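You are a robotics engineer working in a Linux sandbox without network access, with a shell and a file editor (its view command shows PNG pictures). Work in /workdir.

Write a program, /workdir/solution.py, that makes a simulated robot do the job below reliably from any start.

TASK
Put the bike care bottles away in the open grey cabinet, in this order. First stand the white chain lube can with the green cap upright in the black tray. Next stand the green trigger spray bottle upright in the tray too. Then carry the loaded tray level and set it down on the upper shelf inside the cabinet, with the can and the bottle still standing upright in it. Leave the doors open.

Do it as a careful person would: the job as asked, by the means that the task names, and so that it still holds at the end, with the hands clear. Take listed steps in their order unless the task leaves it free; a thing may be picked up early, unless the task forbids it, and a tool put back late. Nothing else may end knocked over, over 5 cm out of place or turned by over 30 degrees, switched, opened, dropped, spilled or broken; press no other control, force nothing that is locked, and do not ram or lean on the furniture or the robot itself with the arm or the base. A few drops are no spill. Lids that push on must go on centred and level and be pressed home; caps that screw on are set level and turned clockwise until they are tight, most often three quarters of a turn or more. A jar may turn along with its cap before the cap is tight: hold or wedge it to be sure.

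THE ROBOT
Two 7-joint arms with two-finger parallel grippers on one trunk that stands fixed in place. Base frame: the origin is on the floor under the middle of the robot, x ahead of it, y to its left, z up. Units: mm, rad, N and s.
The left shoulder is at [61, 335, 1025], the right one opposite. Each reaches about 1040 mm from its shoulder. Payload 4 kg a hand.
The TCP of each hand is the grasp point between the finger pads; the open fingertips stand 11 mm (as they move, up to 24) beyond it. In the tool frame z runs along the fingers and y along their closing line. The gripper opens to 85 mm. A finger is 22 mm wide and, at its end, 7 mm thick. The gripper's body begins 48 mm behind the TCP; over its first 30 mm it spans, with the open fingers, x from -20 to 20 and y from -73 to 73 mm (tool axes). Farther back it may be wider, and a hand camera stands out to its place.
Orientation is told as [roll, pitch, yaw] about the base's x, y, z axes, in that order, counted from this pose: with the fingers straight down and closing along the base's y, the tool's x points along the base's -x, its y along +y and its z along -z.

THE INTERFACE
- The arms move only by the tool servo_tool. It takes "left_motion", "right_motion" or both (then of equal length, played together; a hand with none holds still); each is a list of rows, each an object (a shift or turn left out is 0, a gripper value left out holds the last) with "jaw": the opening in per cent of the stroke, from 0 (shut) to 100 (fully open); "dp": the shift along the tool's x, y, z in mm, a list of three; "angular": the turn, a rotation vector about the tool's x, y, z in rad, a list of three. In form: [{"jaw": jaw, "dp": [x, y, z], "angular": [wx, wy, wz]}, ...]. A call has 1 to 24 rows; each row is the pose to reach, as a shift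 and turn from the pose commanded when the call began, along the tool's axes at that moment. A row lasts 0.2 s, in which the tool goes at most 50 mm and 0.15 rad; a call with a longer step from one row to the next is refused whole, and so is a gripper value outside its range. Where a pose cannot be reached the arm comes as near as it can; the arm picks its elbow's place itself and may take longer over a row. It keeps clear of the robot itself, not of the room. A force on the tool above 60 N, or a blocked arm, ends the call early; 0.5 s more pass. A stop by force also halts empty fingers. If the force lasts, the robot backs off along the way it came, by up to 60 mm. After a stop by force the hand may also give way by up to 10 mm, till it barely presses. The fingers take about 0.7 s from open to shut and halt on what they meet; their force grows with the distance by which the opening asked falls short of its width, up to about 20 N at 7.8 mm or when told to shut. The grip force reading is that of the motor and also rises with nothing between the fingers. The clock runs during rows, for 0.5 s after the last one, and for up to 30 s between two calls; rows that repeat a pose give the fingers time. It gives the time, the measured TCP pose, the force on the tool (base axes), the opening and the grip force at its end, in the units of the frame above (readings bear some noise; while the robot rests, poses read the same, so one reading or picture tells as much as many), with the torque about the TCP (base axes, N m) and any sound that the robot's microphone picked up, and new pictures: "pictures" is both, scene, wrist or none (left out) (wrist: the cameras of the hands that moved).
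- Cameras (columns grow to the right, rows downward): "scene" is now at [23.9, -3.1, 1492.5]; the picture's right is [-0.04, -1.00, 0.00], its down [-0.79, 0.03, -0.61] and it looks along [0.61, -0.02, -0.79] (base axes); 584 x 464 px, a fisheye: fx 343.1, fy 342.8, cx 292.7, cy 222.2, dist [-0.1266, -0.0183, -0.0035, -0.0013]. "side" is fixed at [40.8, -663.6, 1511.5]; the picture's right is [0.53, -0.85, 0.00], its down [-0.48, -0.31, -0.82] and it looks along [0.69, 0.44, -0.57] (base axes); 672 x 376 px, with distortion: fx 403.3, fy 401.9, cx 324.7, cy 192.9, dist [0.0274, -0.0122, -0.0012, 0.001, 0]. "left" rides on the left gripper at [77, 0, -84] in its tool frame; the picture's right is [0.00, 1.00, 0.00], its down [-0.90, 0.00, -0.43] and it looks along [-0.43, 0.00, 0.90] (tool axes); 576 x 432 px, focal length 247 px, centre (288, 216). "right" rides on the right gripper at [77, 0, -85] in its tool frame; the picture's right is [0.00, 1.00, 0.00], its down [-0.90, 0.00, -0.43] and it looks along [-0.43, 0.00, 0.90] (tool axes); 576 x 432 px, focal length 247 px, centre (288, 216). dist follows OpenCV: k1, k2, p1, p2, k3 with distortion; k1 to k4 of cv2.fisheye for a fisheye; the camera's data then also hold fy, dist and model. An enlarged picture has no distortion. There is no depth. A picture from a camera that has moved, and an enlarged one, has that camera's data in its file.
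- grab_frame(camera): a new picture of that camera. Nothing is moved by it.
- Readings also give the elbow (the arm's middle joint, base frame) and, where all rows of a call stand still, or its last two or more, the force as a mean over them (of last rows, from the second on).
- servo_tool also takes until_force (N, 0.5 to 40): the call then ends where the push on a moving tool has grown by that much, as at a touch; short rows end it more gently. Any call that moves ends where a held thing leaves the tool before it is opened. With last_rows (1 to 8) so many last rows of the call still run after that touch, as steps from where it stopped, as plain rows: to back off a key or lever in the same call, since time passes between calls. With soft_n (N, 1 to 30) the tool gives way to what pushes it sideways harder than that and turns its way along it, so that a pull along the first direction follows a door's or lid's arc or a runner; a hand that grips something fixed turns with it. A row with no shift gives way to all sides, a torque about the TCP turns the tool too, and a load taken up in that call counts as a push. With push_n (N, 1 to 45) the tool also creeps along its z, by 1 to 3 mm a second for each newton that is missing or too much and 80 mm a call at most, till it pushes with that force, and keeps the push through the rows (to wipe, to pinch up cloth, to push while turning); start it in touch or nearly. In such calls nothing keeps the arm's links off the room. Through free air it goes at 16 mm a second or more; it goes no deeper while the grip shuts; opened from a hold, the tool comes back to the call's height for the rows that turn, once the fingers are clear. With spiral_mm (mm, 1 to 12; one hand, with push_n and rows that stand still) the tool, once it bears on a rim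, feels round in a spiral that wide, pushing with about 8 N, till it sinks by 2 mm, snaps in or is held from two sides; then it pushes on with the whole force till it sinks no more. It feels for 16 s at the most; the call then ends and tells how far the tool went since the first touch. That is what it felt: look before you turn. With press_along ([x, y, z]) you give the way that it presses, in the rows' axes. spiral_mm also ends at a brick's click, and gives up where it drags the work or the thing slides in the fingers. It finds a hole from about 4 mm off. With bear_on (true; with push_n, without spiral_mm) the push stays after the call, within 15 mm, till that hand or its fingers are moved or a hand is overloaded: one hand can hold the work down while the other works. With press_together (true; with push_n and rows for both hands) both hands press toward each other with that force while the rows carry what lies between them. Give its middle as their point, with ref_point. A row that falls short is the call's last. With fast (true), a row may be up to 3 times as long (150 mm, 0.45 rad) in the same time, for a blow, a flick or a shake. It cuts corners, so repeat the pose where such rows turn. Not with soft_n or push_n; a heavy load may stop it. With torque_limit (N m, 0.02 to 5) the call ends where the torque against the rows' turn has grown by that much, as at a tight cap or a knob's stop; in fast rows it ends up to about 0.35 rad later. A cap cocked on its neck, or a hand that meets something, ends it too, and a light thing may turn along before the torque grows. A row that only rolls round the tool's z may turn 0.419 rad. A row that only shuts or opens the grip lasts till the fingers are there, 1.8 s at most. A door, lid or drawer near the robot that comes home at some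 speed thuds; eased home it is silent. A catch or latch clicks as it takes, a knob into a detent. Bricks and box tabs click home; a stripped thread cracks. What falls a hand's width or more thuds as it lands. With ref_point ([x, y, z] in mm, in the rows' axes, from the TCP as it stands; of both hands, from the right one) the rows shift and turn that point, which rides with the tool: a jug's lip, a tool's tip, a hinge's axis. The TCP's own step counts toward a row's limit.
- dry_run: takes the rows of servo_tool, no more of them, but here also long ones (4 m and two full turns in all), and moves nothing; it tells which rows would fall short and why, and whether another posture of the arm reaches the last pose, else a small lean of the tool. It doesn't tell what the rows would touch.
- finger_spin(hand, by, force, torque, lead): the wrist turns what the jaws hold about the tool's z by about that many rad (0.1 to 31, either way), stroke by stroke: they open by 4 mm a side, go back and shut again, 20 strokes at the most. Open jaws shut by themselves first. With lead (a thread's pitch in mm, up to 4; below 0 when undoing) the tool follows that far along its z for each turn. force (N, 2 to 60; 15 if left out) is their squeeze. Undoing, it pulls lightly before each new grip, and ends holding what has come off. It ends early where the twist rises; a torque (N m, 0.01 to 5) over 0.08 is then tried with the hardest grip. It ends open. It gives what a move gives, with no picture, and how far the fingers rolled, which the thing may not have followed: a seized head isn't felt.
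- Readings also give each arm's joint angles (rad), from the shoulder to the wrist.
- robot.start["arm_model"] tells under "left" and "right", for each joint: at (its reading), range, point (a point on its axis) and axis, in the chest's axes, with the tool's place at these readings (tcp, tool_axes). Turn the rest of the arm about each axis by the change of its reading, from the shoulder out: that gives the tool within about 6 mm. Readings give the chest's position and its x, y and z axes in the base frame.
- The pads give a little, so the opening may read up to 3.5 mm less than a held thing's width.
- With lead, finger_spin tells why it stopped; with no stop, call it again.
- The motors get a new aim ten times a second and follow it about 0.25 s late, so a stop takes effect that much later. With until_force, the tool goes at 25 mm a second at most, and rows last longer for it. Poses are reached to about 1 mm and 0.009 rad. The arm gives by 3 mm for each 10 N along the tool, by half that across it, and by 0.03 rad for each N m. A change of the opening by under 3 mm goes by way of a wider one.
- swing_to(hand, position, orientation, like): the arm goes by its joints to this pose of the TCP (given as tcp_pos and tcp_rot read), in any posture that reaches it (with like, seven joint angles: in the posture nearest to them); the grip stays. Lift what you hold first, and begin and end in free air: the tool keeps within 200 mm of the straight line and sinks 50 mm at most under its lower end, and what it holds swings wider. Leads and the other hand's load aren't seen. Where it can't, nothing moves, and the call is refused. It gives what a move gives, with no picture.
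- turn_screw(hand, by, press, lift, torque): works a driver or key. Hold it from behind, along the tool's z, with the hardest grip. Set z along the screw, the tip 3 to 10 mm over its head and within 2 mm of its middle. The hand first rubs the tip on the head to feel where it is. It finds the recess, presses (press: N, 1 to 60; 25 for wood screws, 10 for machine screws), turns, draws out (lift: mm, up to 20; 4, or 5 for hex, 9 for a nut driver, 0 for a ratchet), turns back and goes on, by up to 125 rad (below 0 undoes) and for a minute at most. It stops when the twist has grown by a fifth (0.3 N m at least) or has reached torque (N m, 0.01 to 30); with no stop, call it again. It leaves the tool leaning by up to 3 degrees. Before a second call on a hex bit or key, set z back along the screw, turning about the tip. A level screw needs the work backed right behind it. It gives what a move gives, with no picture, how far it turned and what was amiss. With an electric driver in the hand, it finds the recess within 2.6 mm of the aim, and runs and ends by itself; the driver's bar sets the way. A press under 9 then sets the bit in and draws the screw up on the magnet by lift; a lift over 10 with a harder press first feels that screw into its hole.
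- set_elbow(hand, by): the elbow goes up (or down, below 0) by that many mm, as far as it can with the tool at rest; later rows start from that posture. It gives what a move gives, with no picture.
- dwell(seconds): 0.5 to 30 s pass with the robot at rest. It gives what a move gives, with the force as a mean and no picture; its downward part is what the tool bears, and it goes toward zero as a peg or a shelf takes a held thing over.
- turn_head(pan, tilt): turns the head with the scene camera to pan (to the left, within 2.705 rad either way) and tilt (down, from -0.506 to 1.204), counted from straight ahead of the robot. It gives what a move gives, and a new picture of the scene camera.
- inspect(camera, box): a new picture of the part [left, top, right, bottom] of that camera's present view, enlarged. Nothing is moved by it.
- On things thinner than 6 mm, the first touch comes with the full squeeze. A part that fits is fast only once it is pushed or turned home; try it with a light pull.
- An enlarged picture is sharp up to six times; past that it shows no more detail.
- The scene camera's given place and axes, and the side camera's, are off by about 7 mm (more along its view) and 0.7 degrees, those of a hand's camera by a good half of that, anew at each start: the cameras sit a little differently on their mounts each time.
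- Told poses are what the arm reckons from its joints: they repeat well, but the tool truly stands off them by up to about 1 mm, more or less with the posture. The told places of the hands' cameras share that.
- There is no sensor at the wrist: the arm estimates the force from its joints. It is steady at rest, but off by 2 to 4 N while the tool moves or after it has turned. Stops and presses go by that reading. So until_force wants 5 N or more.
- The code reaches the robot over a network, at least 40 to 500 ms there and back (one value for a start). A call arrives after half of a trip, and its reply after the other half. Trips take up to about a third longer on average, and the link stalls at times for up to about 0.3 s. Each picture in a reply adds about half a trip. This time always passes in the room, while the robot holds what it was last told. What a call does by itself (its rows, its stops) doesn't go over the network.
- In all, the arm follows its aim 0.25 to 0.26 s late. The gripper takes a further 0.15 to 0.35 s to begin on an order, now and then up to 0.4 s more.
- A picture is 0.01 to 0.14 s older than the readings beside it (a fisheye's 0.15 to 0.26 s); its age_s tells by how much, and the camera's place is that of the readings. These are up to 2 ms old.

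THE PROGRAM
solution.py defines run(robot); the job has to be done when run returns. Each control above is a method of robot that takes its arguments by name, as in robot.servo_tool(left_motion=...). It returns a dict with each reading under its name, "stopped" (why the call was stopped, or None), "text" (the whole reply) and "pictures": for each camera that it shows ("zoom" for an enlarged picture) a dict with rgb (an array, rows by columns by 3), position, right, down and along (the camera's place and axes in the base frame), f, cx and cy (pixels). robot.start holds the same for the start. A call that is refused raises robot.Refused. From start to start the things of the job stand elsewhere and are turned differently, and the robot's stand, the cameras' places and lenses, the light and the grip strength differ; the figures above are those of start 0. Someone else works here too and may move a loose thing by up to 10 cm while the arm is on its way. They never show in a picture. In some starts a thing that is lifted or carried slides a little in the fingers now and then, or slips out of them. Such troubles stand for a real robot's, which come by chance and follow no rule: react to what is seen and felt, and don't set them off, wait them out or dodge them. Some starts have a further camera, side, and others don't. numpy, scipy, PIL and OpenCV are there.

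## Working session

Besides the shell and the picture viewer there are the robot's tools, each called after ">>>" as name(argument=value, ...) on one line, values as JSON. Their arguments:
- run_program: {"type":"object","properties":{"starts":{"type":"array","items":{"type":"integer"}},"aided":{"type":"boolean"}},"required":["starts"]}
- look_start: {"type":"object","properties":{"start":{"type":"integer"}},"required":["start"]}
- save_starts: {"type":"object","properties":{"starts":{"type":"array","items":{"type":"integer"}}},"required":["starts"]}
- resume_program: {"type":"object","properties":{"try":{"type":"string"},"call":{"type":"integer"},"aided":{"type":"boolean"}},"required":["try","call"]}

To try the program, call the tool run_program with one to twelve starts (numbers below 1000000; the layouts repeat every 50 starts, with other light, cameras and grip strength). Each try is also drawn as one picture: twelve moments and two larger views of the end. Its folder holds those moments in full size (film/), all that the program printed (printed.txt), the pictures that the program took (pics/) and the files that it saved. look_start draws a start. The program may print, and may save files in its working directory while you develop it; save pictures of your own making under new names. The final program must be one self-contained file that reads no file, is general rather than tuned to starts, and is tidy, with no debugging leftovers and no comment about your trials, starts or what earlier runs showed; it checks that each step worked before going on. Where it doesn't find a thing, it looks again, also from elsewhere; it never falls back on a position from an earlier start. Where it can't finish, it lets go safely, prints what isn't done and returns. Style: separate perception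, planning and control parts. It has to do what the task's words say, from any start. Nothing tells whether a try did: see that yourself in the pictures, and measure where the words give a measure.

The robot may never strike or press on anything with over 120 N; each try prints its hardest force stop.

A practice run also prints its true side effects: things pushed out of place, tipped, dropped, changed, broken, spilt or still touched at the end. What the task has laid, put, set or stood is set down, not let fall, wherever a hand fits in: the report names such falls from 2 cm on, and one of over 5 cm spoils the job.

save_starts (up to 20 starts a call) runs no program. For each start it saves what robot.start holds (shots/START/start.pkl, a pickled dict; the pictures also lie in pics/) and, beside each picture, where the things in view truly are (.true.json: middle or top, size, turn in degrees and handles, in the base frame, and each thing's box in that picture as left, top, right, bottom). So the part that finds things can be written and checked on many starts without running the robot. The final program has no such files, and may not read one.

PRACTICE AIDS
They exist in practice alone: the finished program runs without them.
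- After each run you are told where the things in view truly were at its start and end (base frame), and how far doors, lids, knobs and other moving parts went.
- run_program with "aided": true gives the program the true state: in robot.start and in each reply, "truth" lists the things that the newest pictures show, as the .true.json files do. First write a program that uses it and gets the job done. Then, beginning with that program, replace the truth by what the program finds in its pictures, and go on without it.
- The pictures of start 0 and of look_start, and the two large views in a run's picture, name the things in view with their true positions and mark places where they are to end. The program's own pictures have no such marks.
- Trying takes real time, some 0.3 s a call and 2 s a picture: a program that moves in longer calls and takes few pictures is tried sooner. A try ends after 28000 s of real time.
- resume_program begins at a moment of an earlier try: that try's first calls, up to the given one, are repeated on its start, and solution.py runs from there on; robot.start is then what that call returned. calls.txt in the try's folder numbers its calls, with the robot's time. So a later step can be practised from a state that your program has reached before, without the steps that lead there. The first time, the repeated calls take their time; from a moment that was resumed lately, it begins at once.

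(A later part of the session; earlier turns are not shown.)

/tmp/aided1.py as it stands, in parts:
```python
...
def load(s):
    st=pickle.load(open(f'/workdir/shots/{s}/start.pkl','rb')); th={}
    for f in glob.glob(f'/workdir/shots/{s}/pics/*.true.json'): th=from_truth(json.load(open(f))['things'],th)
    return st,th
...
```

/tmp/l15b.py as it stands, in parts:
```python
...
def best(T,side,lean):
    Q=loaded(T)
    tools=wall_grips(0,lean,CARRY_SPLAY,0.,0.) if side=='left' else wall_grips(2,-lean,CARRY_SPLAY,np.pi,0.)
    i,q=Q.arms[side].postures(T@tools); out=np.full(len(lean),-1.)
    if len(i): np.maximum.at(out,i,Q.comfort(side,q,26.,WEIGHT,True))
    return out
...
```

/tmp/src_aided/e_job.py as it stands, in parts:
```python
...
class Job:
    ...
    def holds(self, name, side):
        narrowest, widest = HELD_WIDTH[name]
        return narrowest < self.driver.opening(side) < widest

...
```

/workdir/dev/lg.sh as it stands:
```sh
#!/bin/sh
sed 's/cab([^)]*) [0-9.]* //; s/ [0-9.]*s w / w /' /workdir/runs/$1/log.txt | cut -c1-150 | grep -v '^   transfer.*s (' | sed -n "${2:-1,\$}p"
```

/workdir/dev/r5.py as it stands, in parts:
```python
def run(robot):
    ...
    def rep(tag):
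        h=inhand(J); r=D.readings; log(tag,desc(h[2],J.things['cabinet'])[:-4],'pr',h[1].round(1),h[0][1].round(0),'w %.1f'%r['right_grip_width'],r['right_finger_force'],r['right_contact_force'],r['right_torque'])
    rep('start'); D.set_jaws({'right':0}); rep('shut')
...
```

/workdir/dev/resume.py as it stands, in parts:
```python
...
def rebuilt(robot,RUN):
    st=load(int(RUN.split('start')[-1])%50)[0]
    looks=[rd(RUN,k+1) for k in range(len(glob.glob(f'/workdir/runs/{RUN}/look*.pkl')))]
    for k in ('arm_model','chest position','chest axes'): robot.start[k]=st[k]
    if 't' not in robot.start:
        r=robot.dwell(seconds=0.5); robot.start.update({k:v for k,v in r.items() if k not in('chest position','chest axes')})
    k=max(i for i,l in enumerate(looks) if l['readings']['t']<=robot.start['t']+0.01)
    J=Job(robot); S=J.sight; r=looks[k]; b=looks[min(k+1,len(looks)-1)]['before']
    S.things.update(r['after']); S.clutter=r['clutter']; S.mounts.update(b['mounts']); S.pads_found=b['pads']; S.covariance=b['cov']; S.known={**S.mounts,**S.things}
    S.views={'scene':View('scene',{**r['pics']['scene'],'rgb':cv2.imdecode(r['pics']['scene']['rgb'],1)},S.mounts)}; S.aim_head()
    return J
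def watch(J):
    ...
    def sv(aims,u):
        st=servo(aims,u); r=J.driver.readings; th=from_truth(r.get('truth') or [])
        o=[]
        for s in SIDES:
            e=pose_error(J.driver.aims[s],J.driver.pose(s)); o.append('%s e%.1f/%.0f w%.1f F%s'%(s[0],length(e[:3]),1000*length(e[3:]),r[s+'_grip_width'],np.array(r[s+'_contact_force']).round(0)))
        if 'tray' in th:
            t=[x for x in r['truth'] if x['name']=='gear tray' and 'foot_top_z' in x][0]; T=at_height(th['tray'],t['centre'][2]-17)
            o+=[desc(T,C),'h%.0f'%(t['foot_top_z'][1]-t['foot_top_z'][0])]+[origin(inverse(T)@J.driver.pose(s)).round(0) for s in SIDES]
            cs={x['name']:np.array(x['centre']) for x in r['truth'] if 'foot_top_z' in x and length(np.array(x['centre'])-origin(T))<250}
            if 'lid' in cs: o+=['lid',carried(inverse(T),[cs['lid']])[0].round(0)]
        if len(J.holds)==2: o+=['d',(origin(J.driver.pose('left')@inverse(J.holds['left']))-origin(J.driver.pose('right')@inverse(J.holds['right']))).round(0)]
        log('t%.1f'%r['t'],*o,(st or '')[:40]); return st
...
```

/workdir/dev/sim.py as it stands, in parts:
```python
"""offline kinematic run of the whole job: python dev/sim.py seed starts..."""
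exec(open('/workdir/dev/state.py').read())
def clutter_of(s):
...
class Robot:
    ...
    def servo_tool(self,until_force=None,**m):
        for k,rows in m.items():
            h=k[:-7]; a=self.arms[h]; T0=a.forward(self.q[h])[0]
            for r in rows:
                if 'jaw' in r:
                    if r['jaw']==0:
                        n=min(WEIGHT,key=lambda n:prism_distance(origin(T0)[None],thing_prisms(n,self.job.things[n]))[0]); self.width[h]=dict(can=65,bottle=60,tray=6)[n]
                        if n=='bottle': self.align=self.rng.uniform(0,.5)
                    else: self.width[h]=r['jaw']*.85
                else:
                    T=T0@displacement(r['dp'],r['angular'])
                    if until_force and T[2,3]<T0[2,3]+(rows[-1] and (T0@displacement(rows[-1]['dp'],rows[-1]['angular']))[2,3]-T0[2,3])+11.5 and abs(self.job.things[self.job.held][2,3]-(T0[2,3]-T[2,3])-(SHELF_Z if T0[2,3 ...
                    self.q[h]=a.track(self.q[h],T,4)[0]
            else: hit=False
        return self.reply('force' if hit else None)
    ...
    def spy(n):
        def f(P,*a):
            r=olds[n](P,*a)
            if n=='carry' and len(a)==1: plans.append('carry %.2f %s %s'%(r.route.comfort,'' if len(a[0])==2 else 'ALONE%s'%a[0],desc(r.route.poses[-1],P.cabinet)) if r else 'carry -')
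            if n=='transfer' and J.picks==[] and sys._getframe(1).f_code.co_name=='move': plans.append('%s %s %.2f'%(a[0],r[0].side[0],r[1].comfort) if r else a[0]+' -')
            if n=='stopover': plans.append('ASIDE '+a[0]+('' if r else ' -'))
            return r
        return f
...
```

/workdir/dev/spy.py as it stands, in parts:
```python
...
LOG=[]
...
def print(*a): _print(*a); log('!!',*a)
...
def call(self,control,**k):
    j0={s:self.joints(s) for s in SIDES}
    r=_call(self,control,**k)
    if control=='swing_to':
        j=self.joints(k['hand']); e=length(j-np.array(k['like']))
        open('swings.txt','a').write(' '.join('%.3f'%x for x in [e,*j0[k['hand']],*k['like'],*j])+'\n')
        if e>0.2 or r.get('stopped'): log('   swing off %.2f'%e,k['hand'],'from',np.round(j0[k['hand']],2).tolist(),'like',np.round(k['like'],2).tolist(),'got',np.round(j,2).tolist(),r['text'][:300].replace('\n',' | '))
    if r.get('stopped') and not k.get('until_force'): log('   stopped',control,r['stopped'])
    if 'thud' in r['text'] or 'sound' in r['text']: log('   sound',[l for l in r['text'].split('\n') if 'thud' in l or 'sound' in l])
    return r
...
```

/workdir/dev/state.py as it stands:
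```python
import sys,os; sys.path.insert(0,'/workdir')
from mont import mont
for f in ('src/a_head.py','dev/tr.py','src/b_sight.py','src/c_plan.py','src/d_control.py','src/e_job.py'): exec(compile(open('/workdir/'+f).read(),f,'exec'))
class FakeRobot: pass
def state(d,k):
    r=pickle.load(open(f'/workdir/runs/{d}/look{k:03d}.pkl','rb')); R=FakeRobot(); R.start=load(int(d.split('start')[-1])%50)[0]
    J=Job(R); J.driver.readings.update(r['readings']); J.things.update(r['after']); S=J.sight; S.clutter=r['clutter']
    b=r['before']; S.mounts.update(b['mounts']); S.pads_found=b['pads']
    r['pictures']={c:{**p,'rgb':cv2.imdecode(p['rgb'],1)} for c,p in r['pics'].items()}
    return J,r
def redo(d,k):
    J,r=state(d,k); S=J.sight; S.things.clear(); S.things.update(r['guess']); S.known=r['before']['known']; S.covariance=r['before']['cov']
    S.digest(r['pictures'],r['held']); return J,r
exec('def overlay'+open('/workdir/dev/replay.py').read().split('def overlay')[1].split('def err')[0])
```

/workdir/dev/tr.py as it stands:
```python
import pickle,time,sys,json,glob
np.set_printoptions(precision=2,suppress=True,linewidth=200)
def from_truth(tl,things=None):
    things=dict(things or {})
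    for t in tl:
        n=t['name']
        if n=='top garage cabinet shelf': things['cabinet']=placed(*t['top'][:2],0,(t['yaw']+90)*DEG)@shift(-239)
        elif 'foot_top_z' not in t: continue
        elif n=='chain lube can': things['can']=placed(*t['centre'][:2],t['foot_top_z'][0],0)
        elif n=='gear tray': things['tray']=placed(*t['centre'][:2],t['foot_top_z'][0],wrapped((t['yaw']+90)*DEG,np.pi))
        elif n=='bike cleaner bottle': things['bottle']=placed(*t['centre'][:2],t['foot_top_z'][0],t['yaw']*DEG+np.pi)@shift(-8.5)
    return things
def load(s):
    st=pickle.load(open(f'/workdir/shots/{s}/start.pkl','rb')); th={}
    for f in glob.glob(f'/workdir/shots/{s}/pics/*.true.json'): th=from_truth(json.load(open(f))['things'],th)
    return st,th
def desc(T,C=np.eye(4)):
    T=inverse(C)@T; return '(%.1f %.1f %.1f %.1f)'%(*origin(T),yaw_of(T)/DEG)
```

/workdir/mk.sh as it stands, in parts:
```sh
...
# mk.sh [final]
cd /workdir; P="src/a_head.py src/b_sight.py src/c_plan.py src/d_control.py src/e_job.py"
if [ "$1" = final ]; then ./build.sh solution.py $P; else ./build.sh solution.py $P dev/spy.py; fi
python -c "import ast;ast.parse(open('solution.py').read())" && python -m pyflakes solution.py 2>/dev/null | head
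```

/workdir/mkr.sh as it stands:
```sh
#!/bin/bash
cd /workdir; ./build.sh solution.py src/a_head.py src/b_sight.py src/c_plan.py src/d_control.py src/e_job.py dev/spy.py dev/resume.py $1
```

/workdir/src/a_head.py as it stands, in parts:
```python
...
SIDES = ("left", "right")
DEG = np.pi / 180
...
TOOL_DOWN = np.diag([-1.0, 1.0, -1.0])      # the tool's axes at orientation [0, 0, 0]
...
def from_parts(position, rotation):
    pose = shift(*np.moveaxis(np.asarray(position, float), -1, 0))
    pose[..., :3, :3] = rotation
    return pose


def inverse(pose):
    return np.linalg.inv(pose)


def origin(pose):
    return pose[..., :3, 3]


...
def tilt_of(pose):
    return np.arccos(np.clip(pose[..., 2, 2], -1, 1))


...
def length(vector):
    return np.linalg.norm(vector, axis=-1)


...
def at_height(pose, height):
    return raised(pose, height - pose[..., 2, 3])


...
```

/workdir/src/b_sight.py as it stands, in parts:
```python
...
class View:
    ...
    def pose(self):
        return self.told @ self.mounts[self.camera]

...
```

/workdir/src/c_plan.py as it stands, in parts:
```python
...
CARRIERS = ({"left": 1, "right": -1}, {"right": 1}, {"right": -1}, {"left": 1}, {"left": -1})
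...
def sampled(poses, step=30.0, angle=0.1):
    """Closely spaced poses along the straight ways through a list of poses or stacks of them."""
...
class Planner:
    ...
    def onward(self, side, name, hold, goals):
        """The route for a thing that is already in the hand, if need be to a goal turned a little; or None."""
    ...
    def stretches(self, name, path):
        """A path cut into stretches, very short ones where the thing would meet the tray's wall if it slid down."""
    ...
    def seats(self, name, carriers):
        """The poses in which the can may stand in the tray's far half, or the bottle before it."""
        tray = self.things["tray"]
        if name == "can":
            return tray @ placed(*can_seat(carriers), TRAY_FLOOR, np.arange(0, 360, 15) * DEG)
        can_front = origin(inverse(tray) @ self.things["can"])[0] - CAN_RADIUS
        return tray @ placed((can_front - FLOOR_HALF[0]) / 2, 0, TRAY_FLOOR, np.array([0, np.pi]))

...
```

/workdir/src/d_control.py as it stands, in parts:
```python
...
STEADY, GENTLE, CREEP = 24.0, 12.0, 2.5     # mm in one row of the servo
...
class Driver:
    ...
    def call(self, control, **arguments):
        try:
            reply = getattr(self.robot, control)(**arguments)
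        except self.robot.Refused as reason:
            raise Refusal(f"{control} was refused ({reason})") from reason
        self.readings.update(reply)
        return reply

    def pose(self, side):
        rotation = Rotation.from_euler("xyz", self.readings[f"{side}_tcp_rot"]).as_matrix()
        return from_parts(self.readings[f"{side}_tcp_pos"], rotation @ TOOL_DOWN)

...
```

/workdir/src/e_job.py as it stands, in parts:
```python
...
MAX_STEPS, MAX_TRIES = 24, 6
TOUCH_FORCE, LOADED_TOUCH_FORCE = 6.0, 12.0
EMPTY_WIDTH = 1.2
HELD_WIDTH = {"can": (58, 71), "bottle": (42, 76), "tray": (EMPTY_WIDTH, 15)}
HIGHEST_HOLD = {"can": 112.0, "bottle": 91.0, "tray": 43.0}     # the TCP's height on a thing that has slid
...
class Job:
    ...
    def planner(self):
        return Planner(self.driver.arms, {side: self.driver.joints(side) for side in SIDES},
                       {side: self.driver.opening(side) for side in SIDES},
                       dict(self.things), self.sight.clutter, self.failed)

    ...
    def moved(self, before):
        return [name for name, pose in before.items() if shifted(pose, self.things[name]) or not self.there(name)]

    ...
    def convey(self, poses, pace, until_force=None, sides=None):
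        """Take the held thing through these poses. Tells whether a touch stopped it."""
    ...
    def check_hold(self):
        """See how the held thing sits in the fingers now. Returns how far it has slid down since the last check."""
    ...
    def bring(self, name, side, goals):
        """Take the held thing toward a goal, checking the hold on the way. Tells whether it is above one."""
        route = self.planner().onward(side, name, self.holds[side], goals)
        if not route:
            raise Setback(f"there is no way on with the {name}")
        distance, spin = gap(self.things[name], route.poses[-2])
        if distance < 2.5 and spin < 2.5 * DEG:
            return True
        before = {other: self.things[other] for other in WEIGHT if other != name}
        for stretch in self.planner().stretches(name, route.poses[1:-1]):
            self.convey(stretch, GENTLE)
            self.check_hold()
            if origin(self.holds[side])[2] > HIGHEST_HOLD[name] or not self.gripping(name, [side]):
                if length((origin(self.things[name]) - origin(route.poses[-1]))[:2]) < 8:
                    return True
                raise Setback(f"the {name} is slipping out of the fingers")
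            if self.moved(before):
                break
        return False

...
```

View /workdir/v/o1.png

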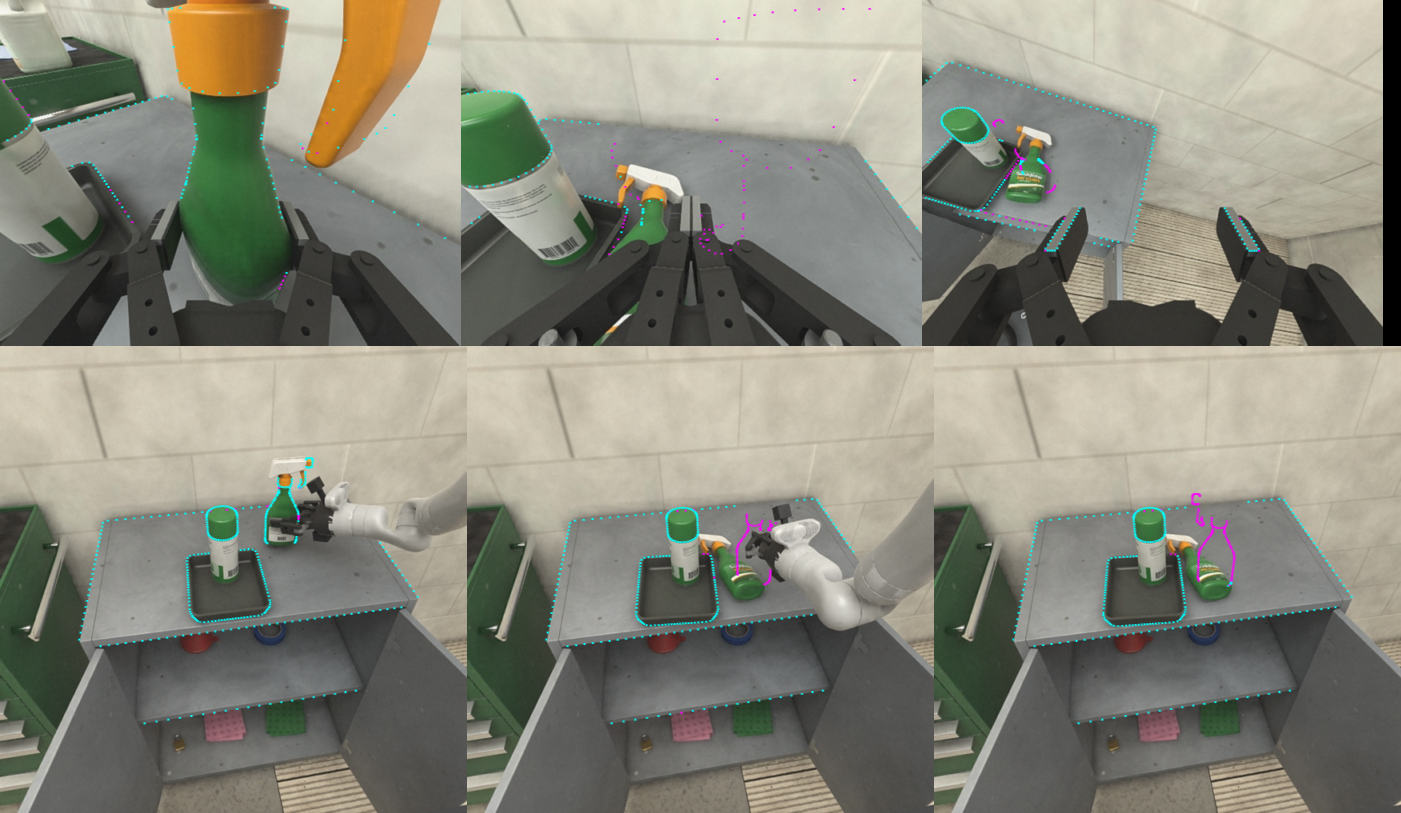

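```bash
cd /workdir && export OMP_NUM_THREADS=1 OPENBLAS_NUM_THREADS=1; cat dev/resume.py; cat > /tmp/g1.py <<'E'
exec(open('/workdir/dev/state.py').read())
import glob
for run in sorted(glob.glob('runs/0[34]*')):
    if int(run[5:8])<31 or not os.path.exists(run+'/log.txt'): continue
    log=open(run+'/log.txt').read(); seq=[]; out=[]
    for f in sorted(glob.glob(run+'/look*.pkl')):
        r=pickle.load(open(f,'rb'))
        if r['held']==['bottle']:
            R=r['readings']; best=None
            for s in SIDES:
                T=from_parts(R[s+'_tcp_pos'],Rotation.from_euler('xyz',R[s+'_tcp_rot']).as_matrix()@TOOL_DOWN); h=inverse(r['after']['bottle'])@T
                if best is None or length(origin(h))<best[0]: best=(length(origin(h)),h,R[s+'_grip_width'],R[s+'_finger_force'])
            h=best[1]; seq.append((np.arctan2(h[1,2],h[0,2])/DEG,h[2,3],best[2],best[3],tilt_of(r['after']['bottle'])/DEG))
        elif seq:
            s=np.array(seq); out.append('az%4.0f>%4.0f z%3.0f>%3.0f w%2.0f>%2.0f F%2.0f t%.0f'%(s[0,0],s[-1,0],s[0,1],s[:,1].max(),s[0,2],s[:,2].min(),s[0,3],s[:,4].max())); seq=[]
    if out: print(run[5:].replace('_start',':'),'S%d'%(log.count('slid tray')+log.count('slid can')),' | '.join(out))
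E
python /tmp/g1.py
```

```text
# dev: rebuild the Job in a resumed run
exec(open('/workdir/dev/tr.py').read().replace('def desc(','def desc1('))
def rd(RUN,k): return pickle.load(open(f'/workdir/runs/{RUN}/look{k:03d}.pkl','rb'))
def rebuilt(robot,RUN):
    st=load(int(RUN.split('start')[-1])%50)[0]
    looks=[rd(RUN,k+1) for k in range(len(glob.glob(f'/workdir/runs/{RUN}/look*.pkl')))]
    for k in ('arm_model','chest position','chest axes'): robot.start[k]=st[k]
    if 't' not in robot.start:
        r=robot.dwell(seconds=0.5); robot.start.update({k:v for k,v in r.items() if k not in('chest position','chest axes')})
    k=max(i for i,l in enumerate(looks) if l['readings']['t']<=robot.start['t']+0.01)
    J=Job(robot); S=J.sight; r=looks[k]; b=looks[min(k+1,len(looks)-1)]['before']
    S.things.update(r['after']); S.clutter=r['clutter']; S.mounts.update(b['mounts']); S.pads_found=b['pads']; S.covariance=b['cov']; S.known={**S.mounts,**S.things}
    S.views={'scene':View('scene',{**r['pics']['scene'],'rgb':cv2.imdecode(r['pics']['scene']['rgb'],1)},S.mounts)}; S.aim_head()
    return J
def watch(J):
    call=J.driver.call; C=J.things['cabinet']
    servo=J.driver.servo
    def sv(aims,u):
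        st=servo(aims,u); r=J.driver.readings; th=from_truth(r.get('truth') or [])
        o=[]
        for s in SIDES:
            e=pose_error(J.driver.aims[s],J.driver.pose(s)); o.append('%s e%.1f/%.0f w%.1f F%s'%(s[0],length(e[:3]),1000*length(e[3:]),r[s+'_grip_width'],np.array(r[s+'_contact_force']).round(0)))
        if 'tray' in th:
            t=[x for x in r['truth'] if x['name']=='gear tray' and 'foot_top_z' in x][0]; T=at_height(th['tray'],t['centre'][2]-17)
            o+=[desc(T,C),'h%.0f'%(t['foot_top_z'][1]-t['foot_top_z'][0])]+[origin(inverse(T)@J.driver.pose(s)).round(0) for s in SIDES]
            cs={x['name']:np.array(x['centre']) for x in r['truth'] if 'foot_top_z' in x and length(np.array(x['centre'])-origin(T))<250}
            if 'lid' in cs: o+=['lid',carried(inverse(T),[cs['lid']])[0].round(0)]
        if len(J.holds)==2: o+=['d',(origin(J.driver.pose('left')@inverse(J.holds['left']))-origin(J.driver.pose('right')@inverse(J.holds['right']))).round(0)]
        log('t%.1f'%r['t'],*o,(st or '')[:40]); return st
    J.driver.servo=sv
def inhand(J,ref={}):
    """hand positions in the true (tilted) tray frame"""
    r=J.driver.readings; tr=r.get('truth') or []; th=from_truth(tr)
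    if 'tray' not in th: return None
    t=[x for x in tr if x['name']=='gear tray' and 'foot_top_z' in x][0]; T=at_height(th['tray'],t['centre'][2]-17)
    lid=[np.array(x['centre']) for x in tr if x['name']=='lid' and length(np.array(x['centre'])-origin(T))<250]
    if not lid: return None
    l=carried(inverse(T),lid)[0]; ref.setdefault('l',l); d=(l-ref['l'])/140
    T=T@shift(0,0,17)@turn('y',d[0])@turn('x',-d[1])@shift(0,0,-17)
    return np.array([origin(inverse(T)@J.driver.pose(s)) for s in SIDES]),d[:2]/DEG,T
def line(J,tag=''):
    h=inhand(J); r=J.driver.readings
    if h: log(tag,'t%.1f'%r['t'],desc(h[2],J.things['cabinet'])[:-4],'pr',h[1].round(0),*['%s w%.1f F%s'%(p.round(0),r[s+'_grip_width'],np.array(r[s+'_contact_force']).round(0)) for s,p in zip(SIDES,h[0])])
def watch2(J,always=False):
    call=J.driver.call; last=[None]
    def c(control,**k):
        r=call(control,**k); h=inhand(J)
        if h and control in('servo_tool','dwell') and len(J.holds)==2 and (always or last[0] is None or np.abs(h[0]-last[0]).max()>2.4 or r.get('stopped')): line(J,control[:2]); last[0]=h[0]
        return r
    J.driver.call=c; inhand(J)
031:105 S0 az  44>  42 z 77> 78 w70>69 F37 t0
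031:106 S1 az 166> 165 z 78> 78 w54>54 F30 t1
031:107 S1 az  45>  43 z 79> 79 w70>70 F23 t1
031:108 S2 az  -1>   0 z 78> 82 w50>50 F42 t1
031:109 S0 az  -8>  -7 z 79> 79 w52>52 F36 t0
031:110 S2 az   0>  -0 z 77> 77 w50>50 F31 t1
032:103 S0 az  45>  44 z 78> 78 w70>70 F25 t1
032:112 S1 az 161> 161 z 78> 78 w58>58 F44 t1
032:113 S0 az-139>-139 z 78> 78 w67>67 F38 t1
032:114 S2 az 170> 170 z105>105 w47>47 F41 t1 | az 171> 171 z103>103 w47>47 F39 t4 | az 161> 161 z 78> 78 w58>58 F41 t1
032:116 S5 az-138>-144 z 77> 79 w68>65 F25 t1
032:117 S1 az-142>-144 z 79> 79 w66>65 F40 t0
032:118 S1 az  15>  12 z 78> 78 w53>53 F31 t1
032:131 S0 az-150>-150 z 78> 79 w63>63 F38 t1
032:132 S1 az  46>  40 z 78> 79 w70>67 F23 t0
032:135 S1 az -30> -30 z 78> 78 w62>62 F22 t0
032:137 S3 az  -0>  -0 z 77> 77 w50>50 F24 t1 | az   0>   1 z 78> 79 w50>50 F23 t1
033:111 S0 az -43> -43 z 78> 78 w69>69 F29 t1
033:113 S1 az-139>-140 z 78> 79 w67>67 F38 t1
033:114 S1 az 162> 162 z 79> 79 w58>58 F41 t0
033:116 S3 az-140>-153 z 77>115 w67>47 F25 t2 | az-139>-142 z 77> 78 w68>66 F25 t1
033:135 S2 az -16> -14 z 78> 78 w54>54 F22 t0
033:137 S3 az -12> -11 z 99> 99 w50>50 F16 t1 | az  -9>   4 z 78> 99 w53>50 F24 t2 | az  34>  31 z 79> 80 w64>63 F20 t5
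035:119 S2 az   2>   0 z 79> 79 w50>50 F28 t0
035:120 S0 az-135>-135 z 78> 79 w71>71 F41 t1
035:121 S0 az 164> 163 z 78> 78 w56>56 F37 t1
035:122 S0 az -43> -43 z 79> 80 w69>69 F32 t1
035:123 S1 az 159> 157 z 78> 79 w58>58 F40 t1
035:124 S4 az -16> -16 z 77> 78 w54>54 F22 t1
035:125 S3 az  -9>  -9 z 98> 98 w51>51 F24 t0 | az  -9> -10 z 78> 78 w53>53 F23 t1
035:127 S1 az  43>  43 z 77> 79 w70>70 F21 t1
035:129 S0 az 149> 148 z 78> 78 w63>63 F24 t0
035:130 S2 az-134>-136 z 78> 79 w70>70 F44 t1
037:115 S28 az 135> 136 z 78> 79 w71>70 F28 t1 | az 163> 163 z 78> 78 w56>56 F28 t1
037:126 S1 az -42> -43 z 79> 79 w69>68 F19 t1
037:128 S1 az 167> 166 z 78> 79 w54>54 F31 t0
037:165 S2 az 135> 136 z 77> 78 w70>70 F28 t1
039:115 S0 az 135> 135 z 77> 77 w70>70 F29 t1
039:215 S6 az 138> 137 z 77> 78 w68>68 F40 t1
039:265 S0 az 141> 140 z 78> 78 w67>66 F40 t1
039:315 S0 az 135> 134 z 77> 77 w71>70 F28 t1
040:133 S0 az 143> 144 z 78>120 w65> 0 F40 t4
040:134 S3 az 170> 175 z 78> 81 w53>51 F26 t1
040:136 S0 az 144> 144 z 78> 79 w66>66 F37 t1
040:138 S0 az  -1>  -0 z 78> 78 w50>50 F38 t1
040:139 S4 az   2>   1 z 79> 84 w50>50 F24 t1
040:140 S2 az-165>-166 z 78> 78 w54>54 F29 t1
040:141 S3 az  -5>  -4 z 78> 79 w52>50 F24 t1
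040:142 S0 az -15> -14 z 79> 79 w54>54 F39 t1
040:143 S0 az  -8>  -7 z 79> 79 w52>51 F44 t1
040:144 S1 az 143> 139 z 79> 80 w66>66 F41 t1
040:145 S1 az   0>   1 z 78> 79 w50>50 F34 t1
040:146 S0 az 149> 151 z 78> 79 w62>62 F26 t0
```

```bash
cd /workdir && cat > dev/r6.py <<'E'
def run(robot):
    J=rebuilt(robot,'040_start133'); D=J.driver; J.carriers=CARRIERS[0]; J.place=J.things['tray']
    J.held='bottle'; J.ajar={'right':85.}; J.holds={'right':inverse(J.things['bottle'])@D.pose('right')}
    try:
        print(J.bring('bottle','right',J.planner().seats('bottle',J.carriers)))
    except Setback as e: print(e)
E
./mkr.sh dev/r6.py; sed -n 134,141p runs/040_start133/calls.txt
```

```text
134 179.1 s grab_frame
135 181.4 s servo_tool
136 182.9 s servo_tool
137 183.2 s inspect
138 183.5 s grab_frame
139 183.9 s grab_frame
140 189.0 s servo_tool
141 189.2 s inspect
```

>>> resume_program(try="040_start133", call=139)

```text
start 133: the program ran to its end; ended at 190 s after 2 calls; force stops 0; side effects: none; picture: runs/041_start133/film.png
truly, at the start (base frame, mm): chain lube can middle [837.0, 139.0, 981.0], turned -174.0 degrees; gear tray top [623.0, -107.0, 903.0], turned 168.0 degrees; bike cleaner bottle middle [781.0, -234.0, 1012.0], turned 81.0 degrees; gear tray middle [623.0, -107.0, 917.0], turned 168.0 degrees; top garage cabinet shelf top [777.0, -120.0, 482.0], turned -90.0 degrees; bike cleaner bottle trigger middle [776.0, -264.0, 1080.0], turned to -0.0 degrees (shut 0.0, open 20.0)
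truly, at the end (base frame, mm): chain lube can middle [689.0, -66.0, 985.0], turned -174.0 degrees; gear tray top [641.0, -64.0, 903.0], turned 90.0 degrees; bike cleaner bottle middle [700.0, -210.0, 1012.0], turned 20.0 degrees; gear tray middle [641.0, -64.0, 917.0], turned 90.0 degrees; top garage cabinet shelf top [777.0, -120.0, 482.0], turned -90.0 degrees; bike cleaner bottle trigger middle [671.0, -220.0, 1080.0], turned to -0.0 degrees (shut 0.0, open 20.0); lid middle [689.0, -66.0, 1057.0], turned -174.0 degrees; lid middle [790.0, 550.0, 1220.0], turned -90.0 degrees; grease remover jug middle [790.0, 550.0, 1094.0], turned -90.0 degrees
truly, parts that move: bike cleaner bottle trigger turns from 0 (shut) to 20 (open) degrees: -0 at the start, -0 to -0 on the way, -0 at the end
a move ended early (stopped in row 17 (right hand): the held thing left the tool; the commanded pose is now the measured one)
```

```bash
cd /workdir && cat dev/tr.py | head -40; cat > dev/r6.py <<'E'
def run(robot):
    J=rebuilt(robot,'040_start133'); D=J.driver; J.carriers=CARRIERS[0]; J.place=J.things['tray']; C=J.things['cabinet']
    J.held='bottle'; J.ajar={'right':85.}; J.holds={'right':inverse(J.things['bottle'])@D.pose('right')}
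    route=J.planner().onward('right','bottle',J.holds['right'],J.planner().seats('bottle',J.carriers))
    def rep(tag=''):
        r=D.readings; t=[x for x in r['truth'] if x['name']=='bike cleaner bottle' and 'foot_top_z' in x]
        if not t: return log(tag,'unseen')
        t=t[0]; th=from_truth(r['truth'])['bottle']; T=at_height(th,t['foot_top_z'][0]); h=inverse(T)@D.pose('right')
        log(tag,'t%.1f'%r['t'],desc(T,C),'h %.0f'%(t['foot_top_z'][1]-t['foot_top_z'][0]),'tcp',origin(h),'az %.0f'%(np.arctan2(h[1,2],h[0,2])/DEG),'w',r['right_grip_width'],r['right_finger_force'],r['right_contact_force'])
    D.call('grab_frame',camera='scene'); rep()
    try:
        for p in sampled(route.poses[1:-1],14.)[1::2]:
            J.convey(p[None],GENTLE); rep()
    except Setback as e: log(e); rep()
    for i in range(2): D.call('dwell',seconds=0.5); rep()
E
./mkr.sh dev/r6.py
```

```text
import pickle,time,sys,json,glob
np.set_printoptions(precision=2,suppress=True,linewidth=200)
def from_truth(tl,things=None):
    things=dict(things or {})
    for t in tl:
        n=t['name']
        if n=='top garage cabinet shelf': things['cabinet']=placed(*t['top'][:2],0,(t['yaw']+90)*DEG)@shift(-239)
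        elif 'foot_top_z' not in t: continue
        elif n=='chain lube can': things['can']=placed(*t['centre'][:2],t['foot_top_z'][0],0)
        elif n=='gear tray': things['tray']=placed(*t['centre'][:2],t['foot_top_z'][0],wrapped((t['yaw']+90)*DEG,np.pi))
        elif n=='bike cleaner bottle': things['bottle']=placed(*t['centre'][:2],t['foot_top_z'][0],t['yaw']*DEG+np.pi)@shift(-8.5)
    return things
def load(s):
    st=pickle.load(open(f'/workdir/shots/{s}/start.pkl','rb')); th={}
    for f in glob.glob(f'/workdir/shots/{s}/pics/*.true.json'): th=from_truth(json.load(open(f))['things'],th)
    return st,th
def desc(T,C=np.eye(4)):
    T=inverse(C)@T; return '(%.1f %.1f %.1f %.1f)'%(*origin(T),yaw_of(T)/DEG)
```

>>> resume_program(try="040_start133", call=139, aided=true)

```text
start 133: the program ran to its end; ended at 197 s after 8 calls; force stops 0; side effects: cleaner is still touched; picture: runs/042_start133/film.png
truly, at the start (base frame, mm): chain lube can middle [837.0, 139.0, 981.0], turned -174.0 degrees; gear tray top [623.0, -107.0, 903.0], turned 168.0 degrees; bike cleaner bottle middle [781.0, -234.0, 1012.0], turned 81.0 degrees; gear tray middle [623.0, -107.0, 917.0], turned 168.0 degrees; top garage cabinet shelf top [777.0, -120.0, 482.0], turned -90.0 degrees; bike cleaner bottle trigger middle [776.0, -264.0, 1080.0], turned to -0.0 degrees (shut 0.0, open 20.0)
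truly, at the end (base frame, mm): chain lube can middle [689.0, -66.0, 985.0], turned -174.0 degrees; gear tray top [641.0, -64.0, 903.0], turned 90.0 degrees; bike cleaner bottle middle [712.0, -245.0, 1014.0], turned 57.0 degrees; gear tray middle [641.0, -64.0, 917.0], turned 90.0 degrees; top garage cabinet shelf top [777.0, -120.0, 482.0], turned -90.0 degrees; bike cleaner bottle trigger middle [688.0, -270.0, 1079.0], turned to -0.0 degrees (shut 0.0, open 20.0); lid middle [689.0, -66.0, 1057.0], turned -174.0 degrees; lid middle [790.0, 550.0, 1220.0], turned -90.0 degrees; grease remover jug middle [790.0, 550.0, 1094.0], turned -90.0 degrees
truly, parts that move: bike cleaner bottle trigger turns from 0 (shut) to 20 (open) degrees: -0 at the start, -0 to -0 on the way, -0 at the end
```

```bash
cd /workdir && cat runs/042_start133/log.txt; dev/lg.sh 032_start135 | tail -16; dev/lg.sh 033_start116 | grep -B3 -A8 'slid bottle' | head -50
```

```text
 t185.3 (243 -104 920 -99 t0) h 225 tcp [ 3.89 -2.25 79.  ] az 145 w 65.2 38.9 [-3.0, -3.1, -4.5]
 t188.3 (237 -101 900 -106 t0) h 225 tcp [ 10.91  -5.13 107.6 ] az 150 w 54.4 35.0 [-2.0, -2.6, 4.9]
 t190.4 (219 -105 899 -114 t0) h 229 tcp [ 12.81  -3.77 110.  ] az 153 w 52.4 36.3 [0.2, -3.2, 8.8]
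 t192.2 (198 -110 898 -118 t0) h 231 tcp [ 12.65  -3.34 111.2 ] az 154 w 52.4 35.6 [2.4, -0.8, 17.4]
a move ended early (it fell 26 mm short)
 t194.0 (178 -116 897 -123 t0) h 234 tcp [ 12.59  -3.18 112.7 ] az 154 w 52.0 33.9 [4.9, -1.6, 30.8]
 t195.2 (178 -117 897 -123 t0) h 234 tcp [ 11.68  -3.42 112.6 ] az 154 w 52.0 34.3 [3.3, -1.7, 29.1]
 t196.5 (178 -117 897 -123 t0) h 234 tcp [ 11.68  -3.42 112.6 ] az 154 w 52.0 33.7 [3.5, -1.7, 29.0]
 34 t210 w 85 85 tra(102 1 900 15 t0) 0.85 bot(88 -198 901 -15 t0) 0.83 can(148 15 904 -0 t0) 0.95
> take bottle
 35 t214 w 85 85 tra(102 1 900 14 t0) 0.89 bot(88 -198 901 -15 t0) 0.83 can(148 15 904 -0 t0) 0.95
 36 t216 w 85 85 tra(101 1 900 14 t0) 0.94 bot(88 -198 901 -14 t0) 0.85 can(148 15 904 -0 t0) 0.95
 37 t221 w 85 62 tra(101 1 900 15 t0) 0.94 bot*(88 -198 929 -15 t0) 0.81 can(148 15 904 -0 t0) 0.95
   stopped servo_tool stopped in row 5 (right hand): the held thing left the tool; the commanded pose is now the measured one
!! Setback: a move ended early (stopped in row 5 (right hand): the held thing left the tool; the commanded pose is now the measured one).
> let_go
 38 t225 w 85 32 tra(102 1 900 15 t0) 0.92 bot(91 -170 900 -9 t0) 0.75 can(148 15 904 -0 t0) 0.95
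> survey
   sound ['heard: thud']
 39 t244 w 85 85 tra(108 143 900 -39 t0) 0.73 bot(91 -170 900 -10 t0) -0.00 can(148 15 904 -0 t0) -0.02
 40 t262 w 85 85 tra(108 143 900 -39 t0) 0.91 bot(91 -170 900 -10 t0) 0.01 can(148 15 904 -0 t0) -0.00
 41 t275 w 85 85 tra(109 143 900 -39 t0) 0.67 bot(91 -170 900 -9 t0) -0.01 can(148 15 904 -0 t0) -0.00
!! Stopping: the can and the bottle cannot be found standing on the cabinet.
!! Not done: the can is not seen standing in the tray; the bottle is not seen standing in the tray; the tray is not seen on the shelf.
!! Setback: a move ended early (stopped in row 13 (right hand): the held thing left the tool; the commanded pose is now the measured one).
> let_go
 30 t152 w 85 47 tra(106 60 900 1 t0) 0.94 can(153 61 904 0 t0) 0.94 bot*(189 -99 901 -179 t2) 0.80
!!    slid bottle 38 look 30
 31 t154 w 85 85 tra(106 60 900 0 t0) 0.93 can(153 61 904 0 t0) 0.94 bot(194 -96 900 -179 t0) 0.83
> survey
 32 t164 w 85 85 tra(106 60 900 1 t0) 0.93 can(153 60 904 0 t0) 0.93 bot(194 -95 900 -179 t0) 0.87
> move bottle
 33 t169 w 85 85 tra(106 60 900 0 t0) 0.95 can(153 61 904 0 t0) 0.92 bot(194 -95 900 -179 t0) 0.86
 34 t171 w 85 85 tra(106 60 900 1 t0) 0.95 can(153 60 904 0 t0) 0.92 bot(193 -95 900 -179 t0) 0.87
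 35 t173 w 85 85 tra(107 60 900 1 t0) 0.85 can(153 60 904 0 t0) 0.92 bot(194 -95 900 -179 t0) 0.89
> take bottle
```

```bash
cd /workdir; python - <<'E'
s=open('dev/r6.py').read()
s=s.replace('''        for p in sampled(route.poses[1:-1],14.)[1::2]:
            J.convey(p[None],GENTLE); rep()
''','''        for p in J.planner().stretches('bottle',route.poses[1:-1])[:1]:
            log(J.convey(p,GENTLE,6.0),D.readings['stopped']); rep()
''')
open('dev/r6.py','w').write(s)
E
./mkr.sh dev/r6.py
```

```text
(no output)
```

>>> resume_program(try="040_start133", call=139, aided=true)

```text
start 133: the program ran to its end; ended at 190 s after 5 calls; force stops 0; side effects: cleaner is still touched; picture: runs/043_start133/film.png
truly, at the start (base frame, mm): chain lube can middle [837.0, 139.0, 981.0], turned -174.0 degrees; gear tray top [623.0, -107.0, 903.0], turned 168.0 degrees; bike cleaner bottle middle [781.0, -234.0, 1012.0], turned 81.0 degrees; gear tray middle [623.0, -107.0, 917.0], turned 168.0 degrees; top garage cabinet shelf top [777.0, -120.0, 482.0], turned -90.0 degrees; bike cleaner bottle trigger middle [776.0, -264.0, 1080.0], turned to -0.0 degrees (shut 0.0, open 20.0)
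truly, at the end (base frame, mm): chain lube can middle [689.0, -66.0, 985.0], turned -174.0 degrees; gear tray top [641.0, -64.0, 903.0], turned 90.0 degrees; bike cleaner bottle middle [775.0, -232.0, 1012.0], turned 62.0 degrees; gear tray middle [641.0, -64.0, 917.0], turned 90.0 degrees; top garage cabinet shelf top [777.0, -120.0, 482.0], turned -90.0 degrees; bike cleaner bottle trigger middle [761.0, -259.0, 1080.0], turned to -0.0 degrees (shut 0.0, open 20.0); lid middle [689.0, -66.0, 1057.0], turned -174.0 degrees; lid middle [790.0, 550.0, 1220.0], turned -90.0 degrees; grease remover jug middle [790.0, 550.0, 1094.0], turned -90.0 degrees
truly, parts that move: bike cleaner bottle trigger turns from 0 (shut) to 20 (open) degrees: -0 at the start, -0 to -0 on the way, -0 at the end
```

```bash
cd /workdir && cat runs/043_start133/log.txt
```

```text
 t185.4 (243 -104 920 -99 t0) h 225 tcp [ 3.89 -2.25 79.  ] az 145 w 65.2 38.9 [-3.0, -3.0, -4.4]
True stopped in row 3 (right hand): the force on the tool changed by as much as was asked; the commanded pose now lies on the row's line, as far along as the tool got
 t187.4 (238 -102 900 -110 t0) h 225 tcp [  5.99   0.47 107.1 ] az 155 w 66.0 0.1 [-0.8, -1.7, 2.2]
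 t188.6 (240 -104 900 -118 t0) h 225 tcp [  5.82  -1.77 106.4 ] az 162 w 50.4 39.9 [-0.5, 1.0, 3.4]
 t189.8 (240 -104 900 -118 t0) h 225 tcp [  5.82  -1.77 106.5 ] az 162 w 50.4 39.3 [0.0, 0.1, 3.9]
```

```bash
cd /workdir && python - <<'E'
def sub(f,a,b,n=1):
    s=open(f).read(); assert s.count(a)>=1,(f,a); assert n==0 or s.count(a)==n,(f,a,s.count(a)); open(f,'w').write(s.replace(a,b))
A,B,C,D,E=['src/'+x for x in('a_head.py','b_sight.py','c_plan.py','d_control.py','e_job.py')]
sub(E,'''TOUCH_FORCE, LOADED_TOUCH_FORCE = 6.0, 12.0
''','''TOUCH_FORCE, LOADED_TOUCH_FORCE = 6.0, 12.0
SNAG_FORCE = 7.0                # ends a move in which the held thing slides down onto the top, before it is dragged
''')
sub(E,'''            self.convey(stretch, GENTLE)
            self.check_hold()
            if origin''','''            snagged = self.convey(stretch, GENTLE, SNAG_FORCE)
            self.check_hold()
            if origin''')
sub(E,'''            if self.moved(before):
                break
''','''            if snagged or self.moved(before):
                break
''')
sub('dev/spy.py','''    if r.get('stopped') and not k.get('until_force')''','''    if r.get('stopped') and k.get('until_force')==SNAG_FORCE: print('   snag',len(LOG),r['stopped'][11:60])
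    if r.get('stopped') and not k.get('until_force')''')
sub('dev/sim.py',"if until_force and T[2,3]","if until_force and until_force!=SNAG_FORCE and T[2,3]")
E
./mk.sh
```

```text
(no output)
```

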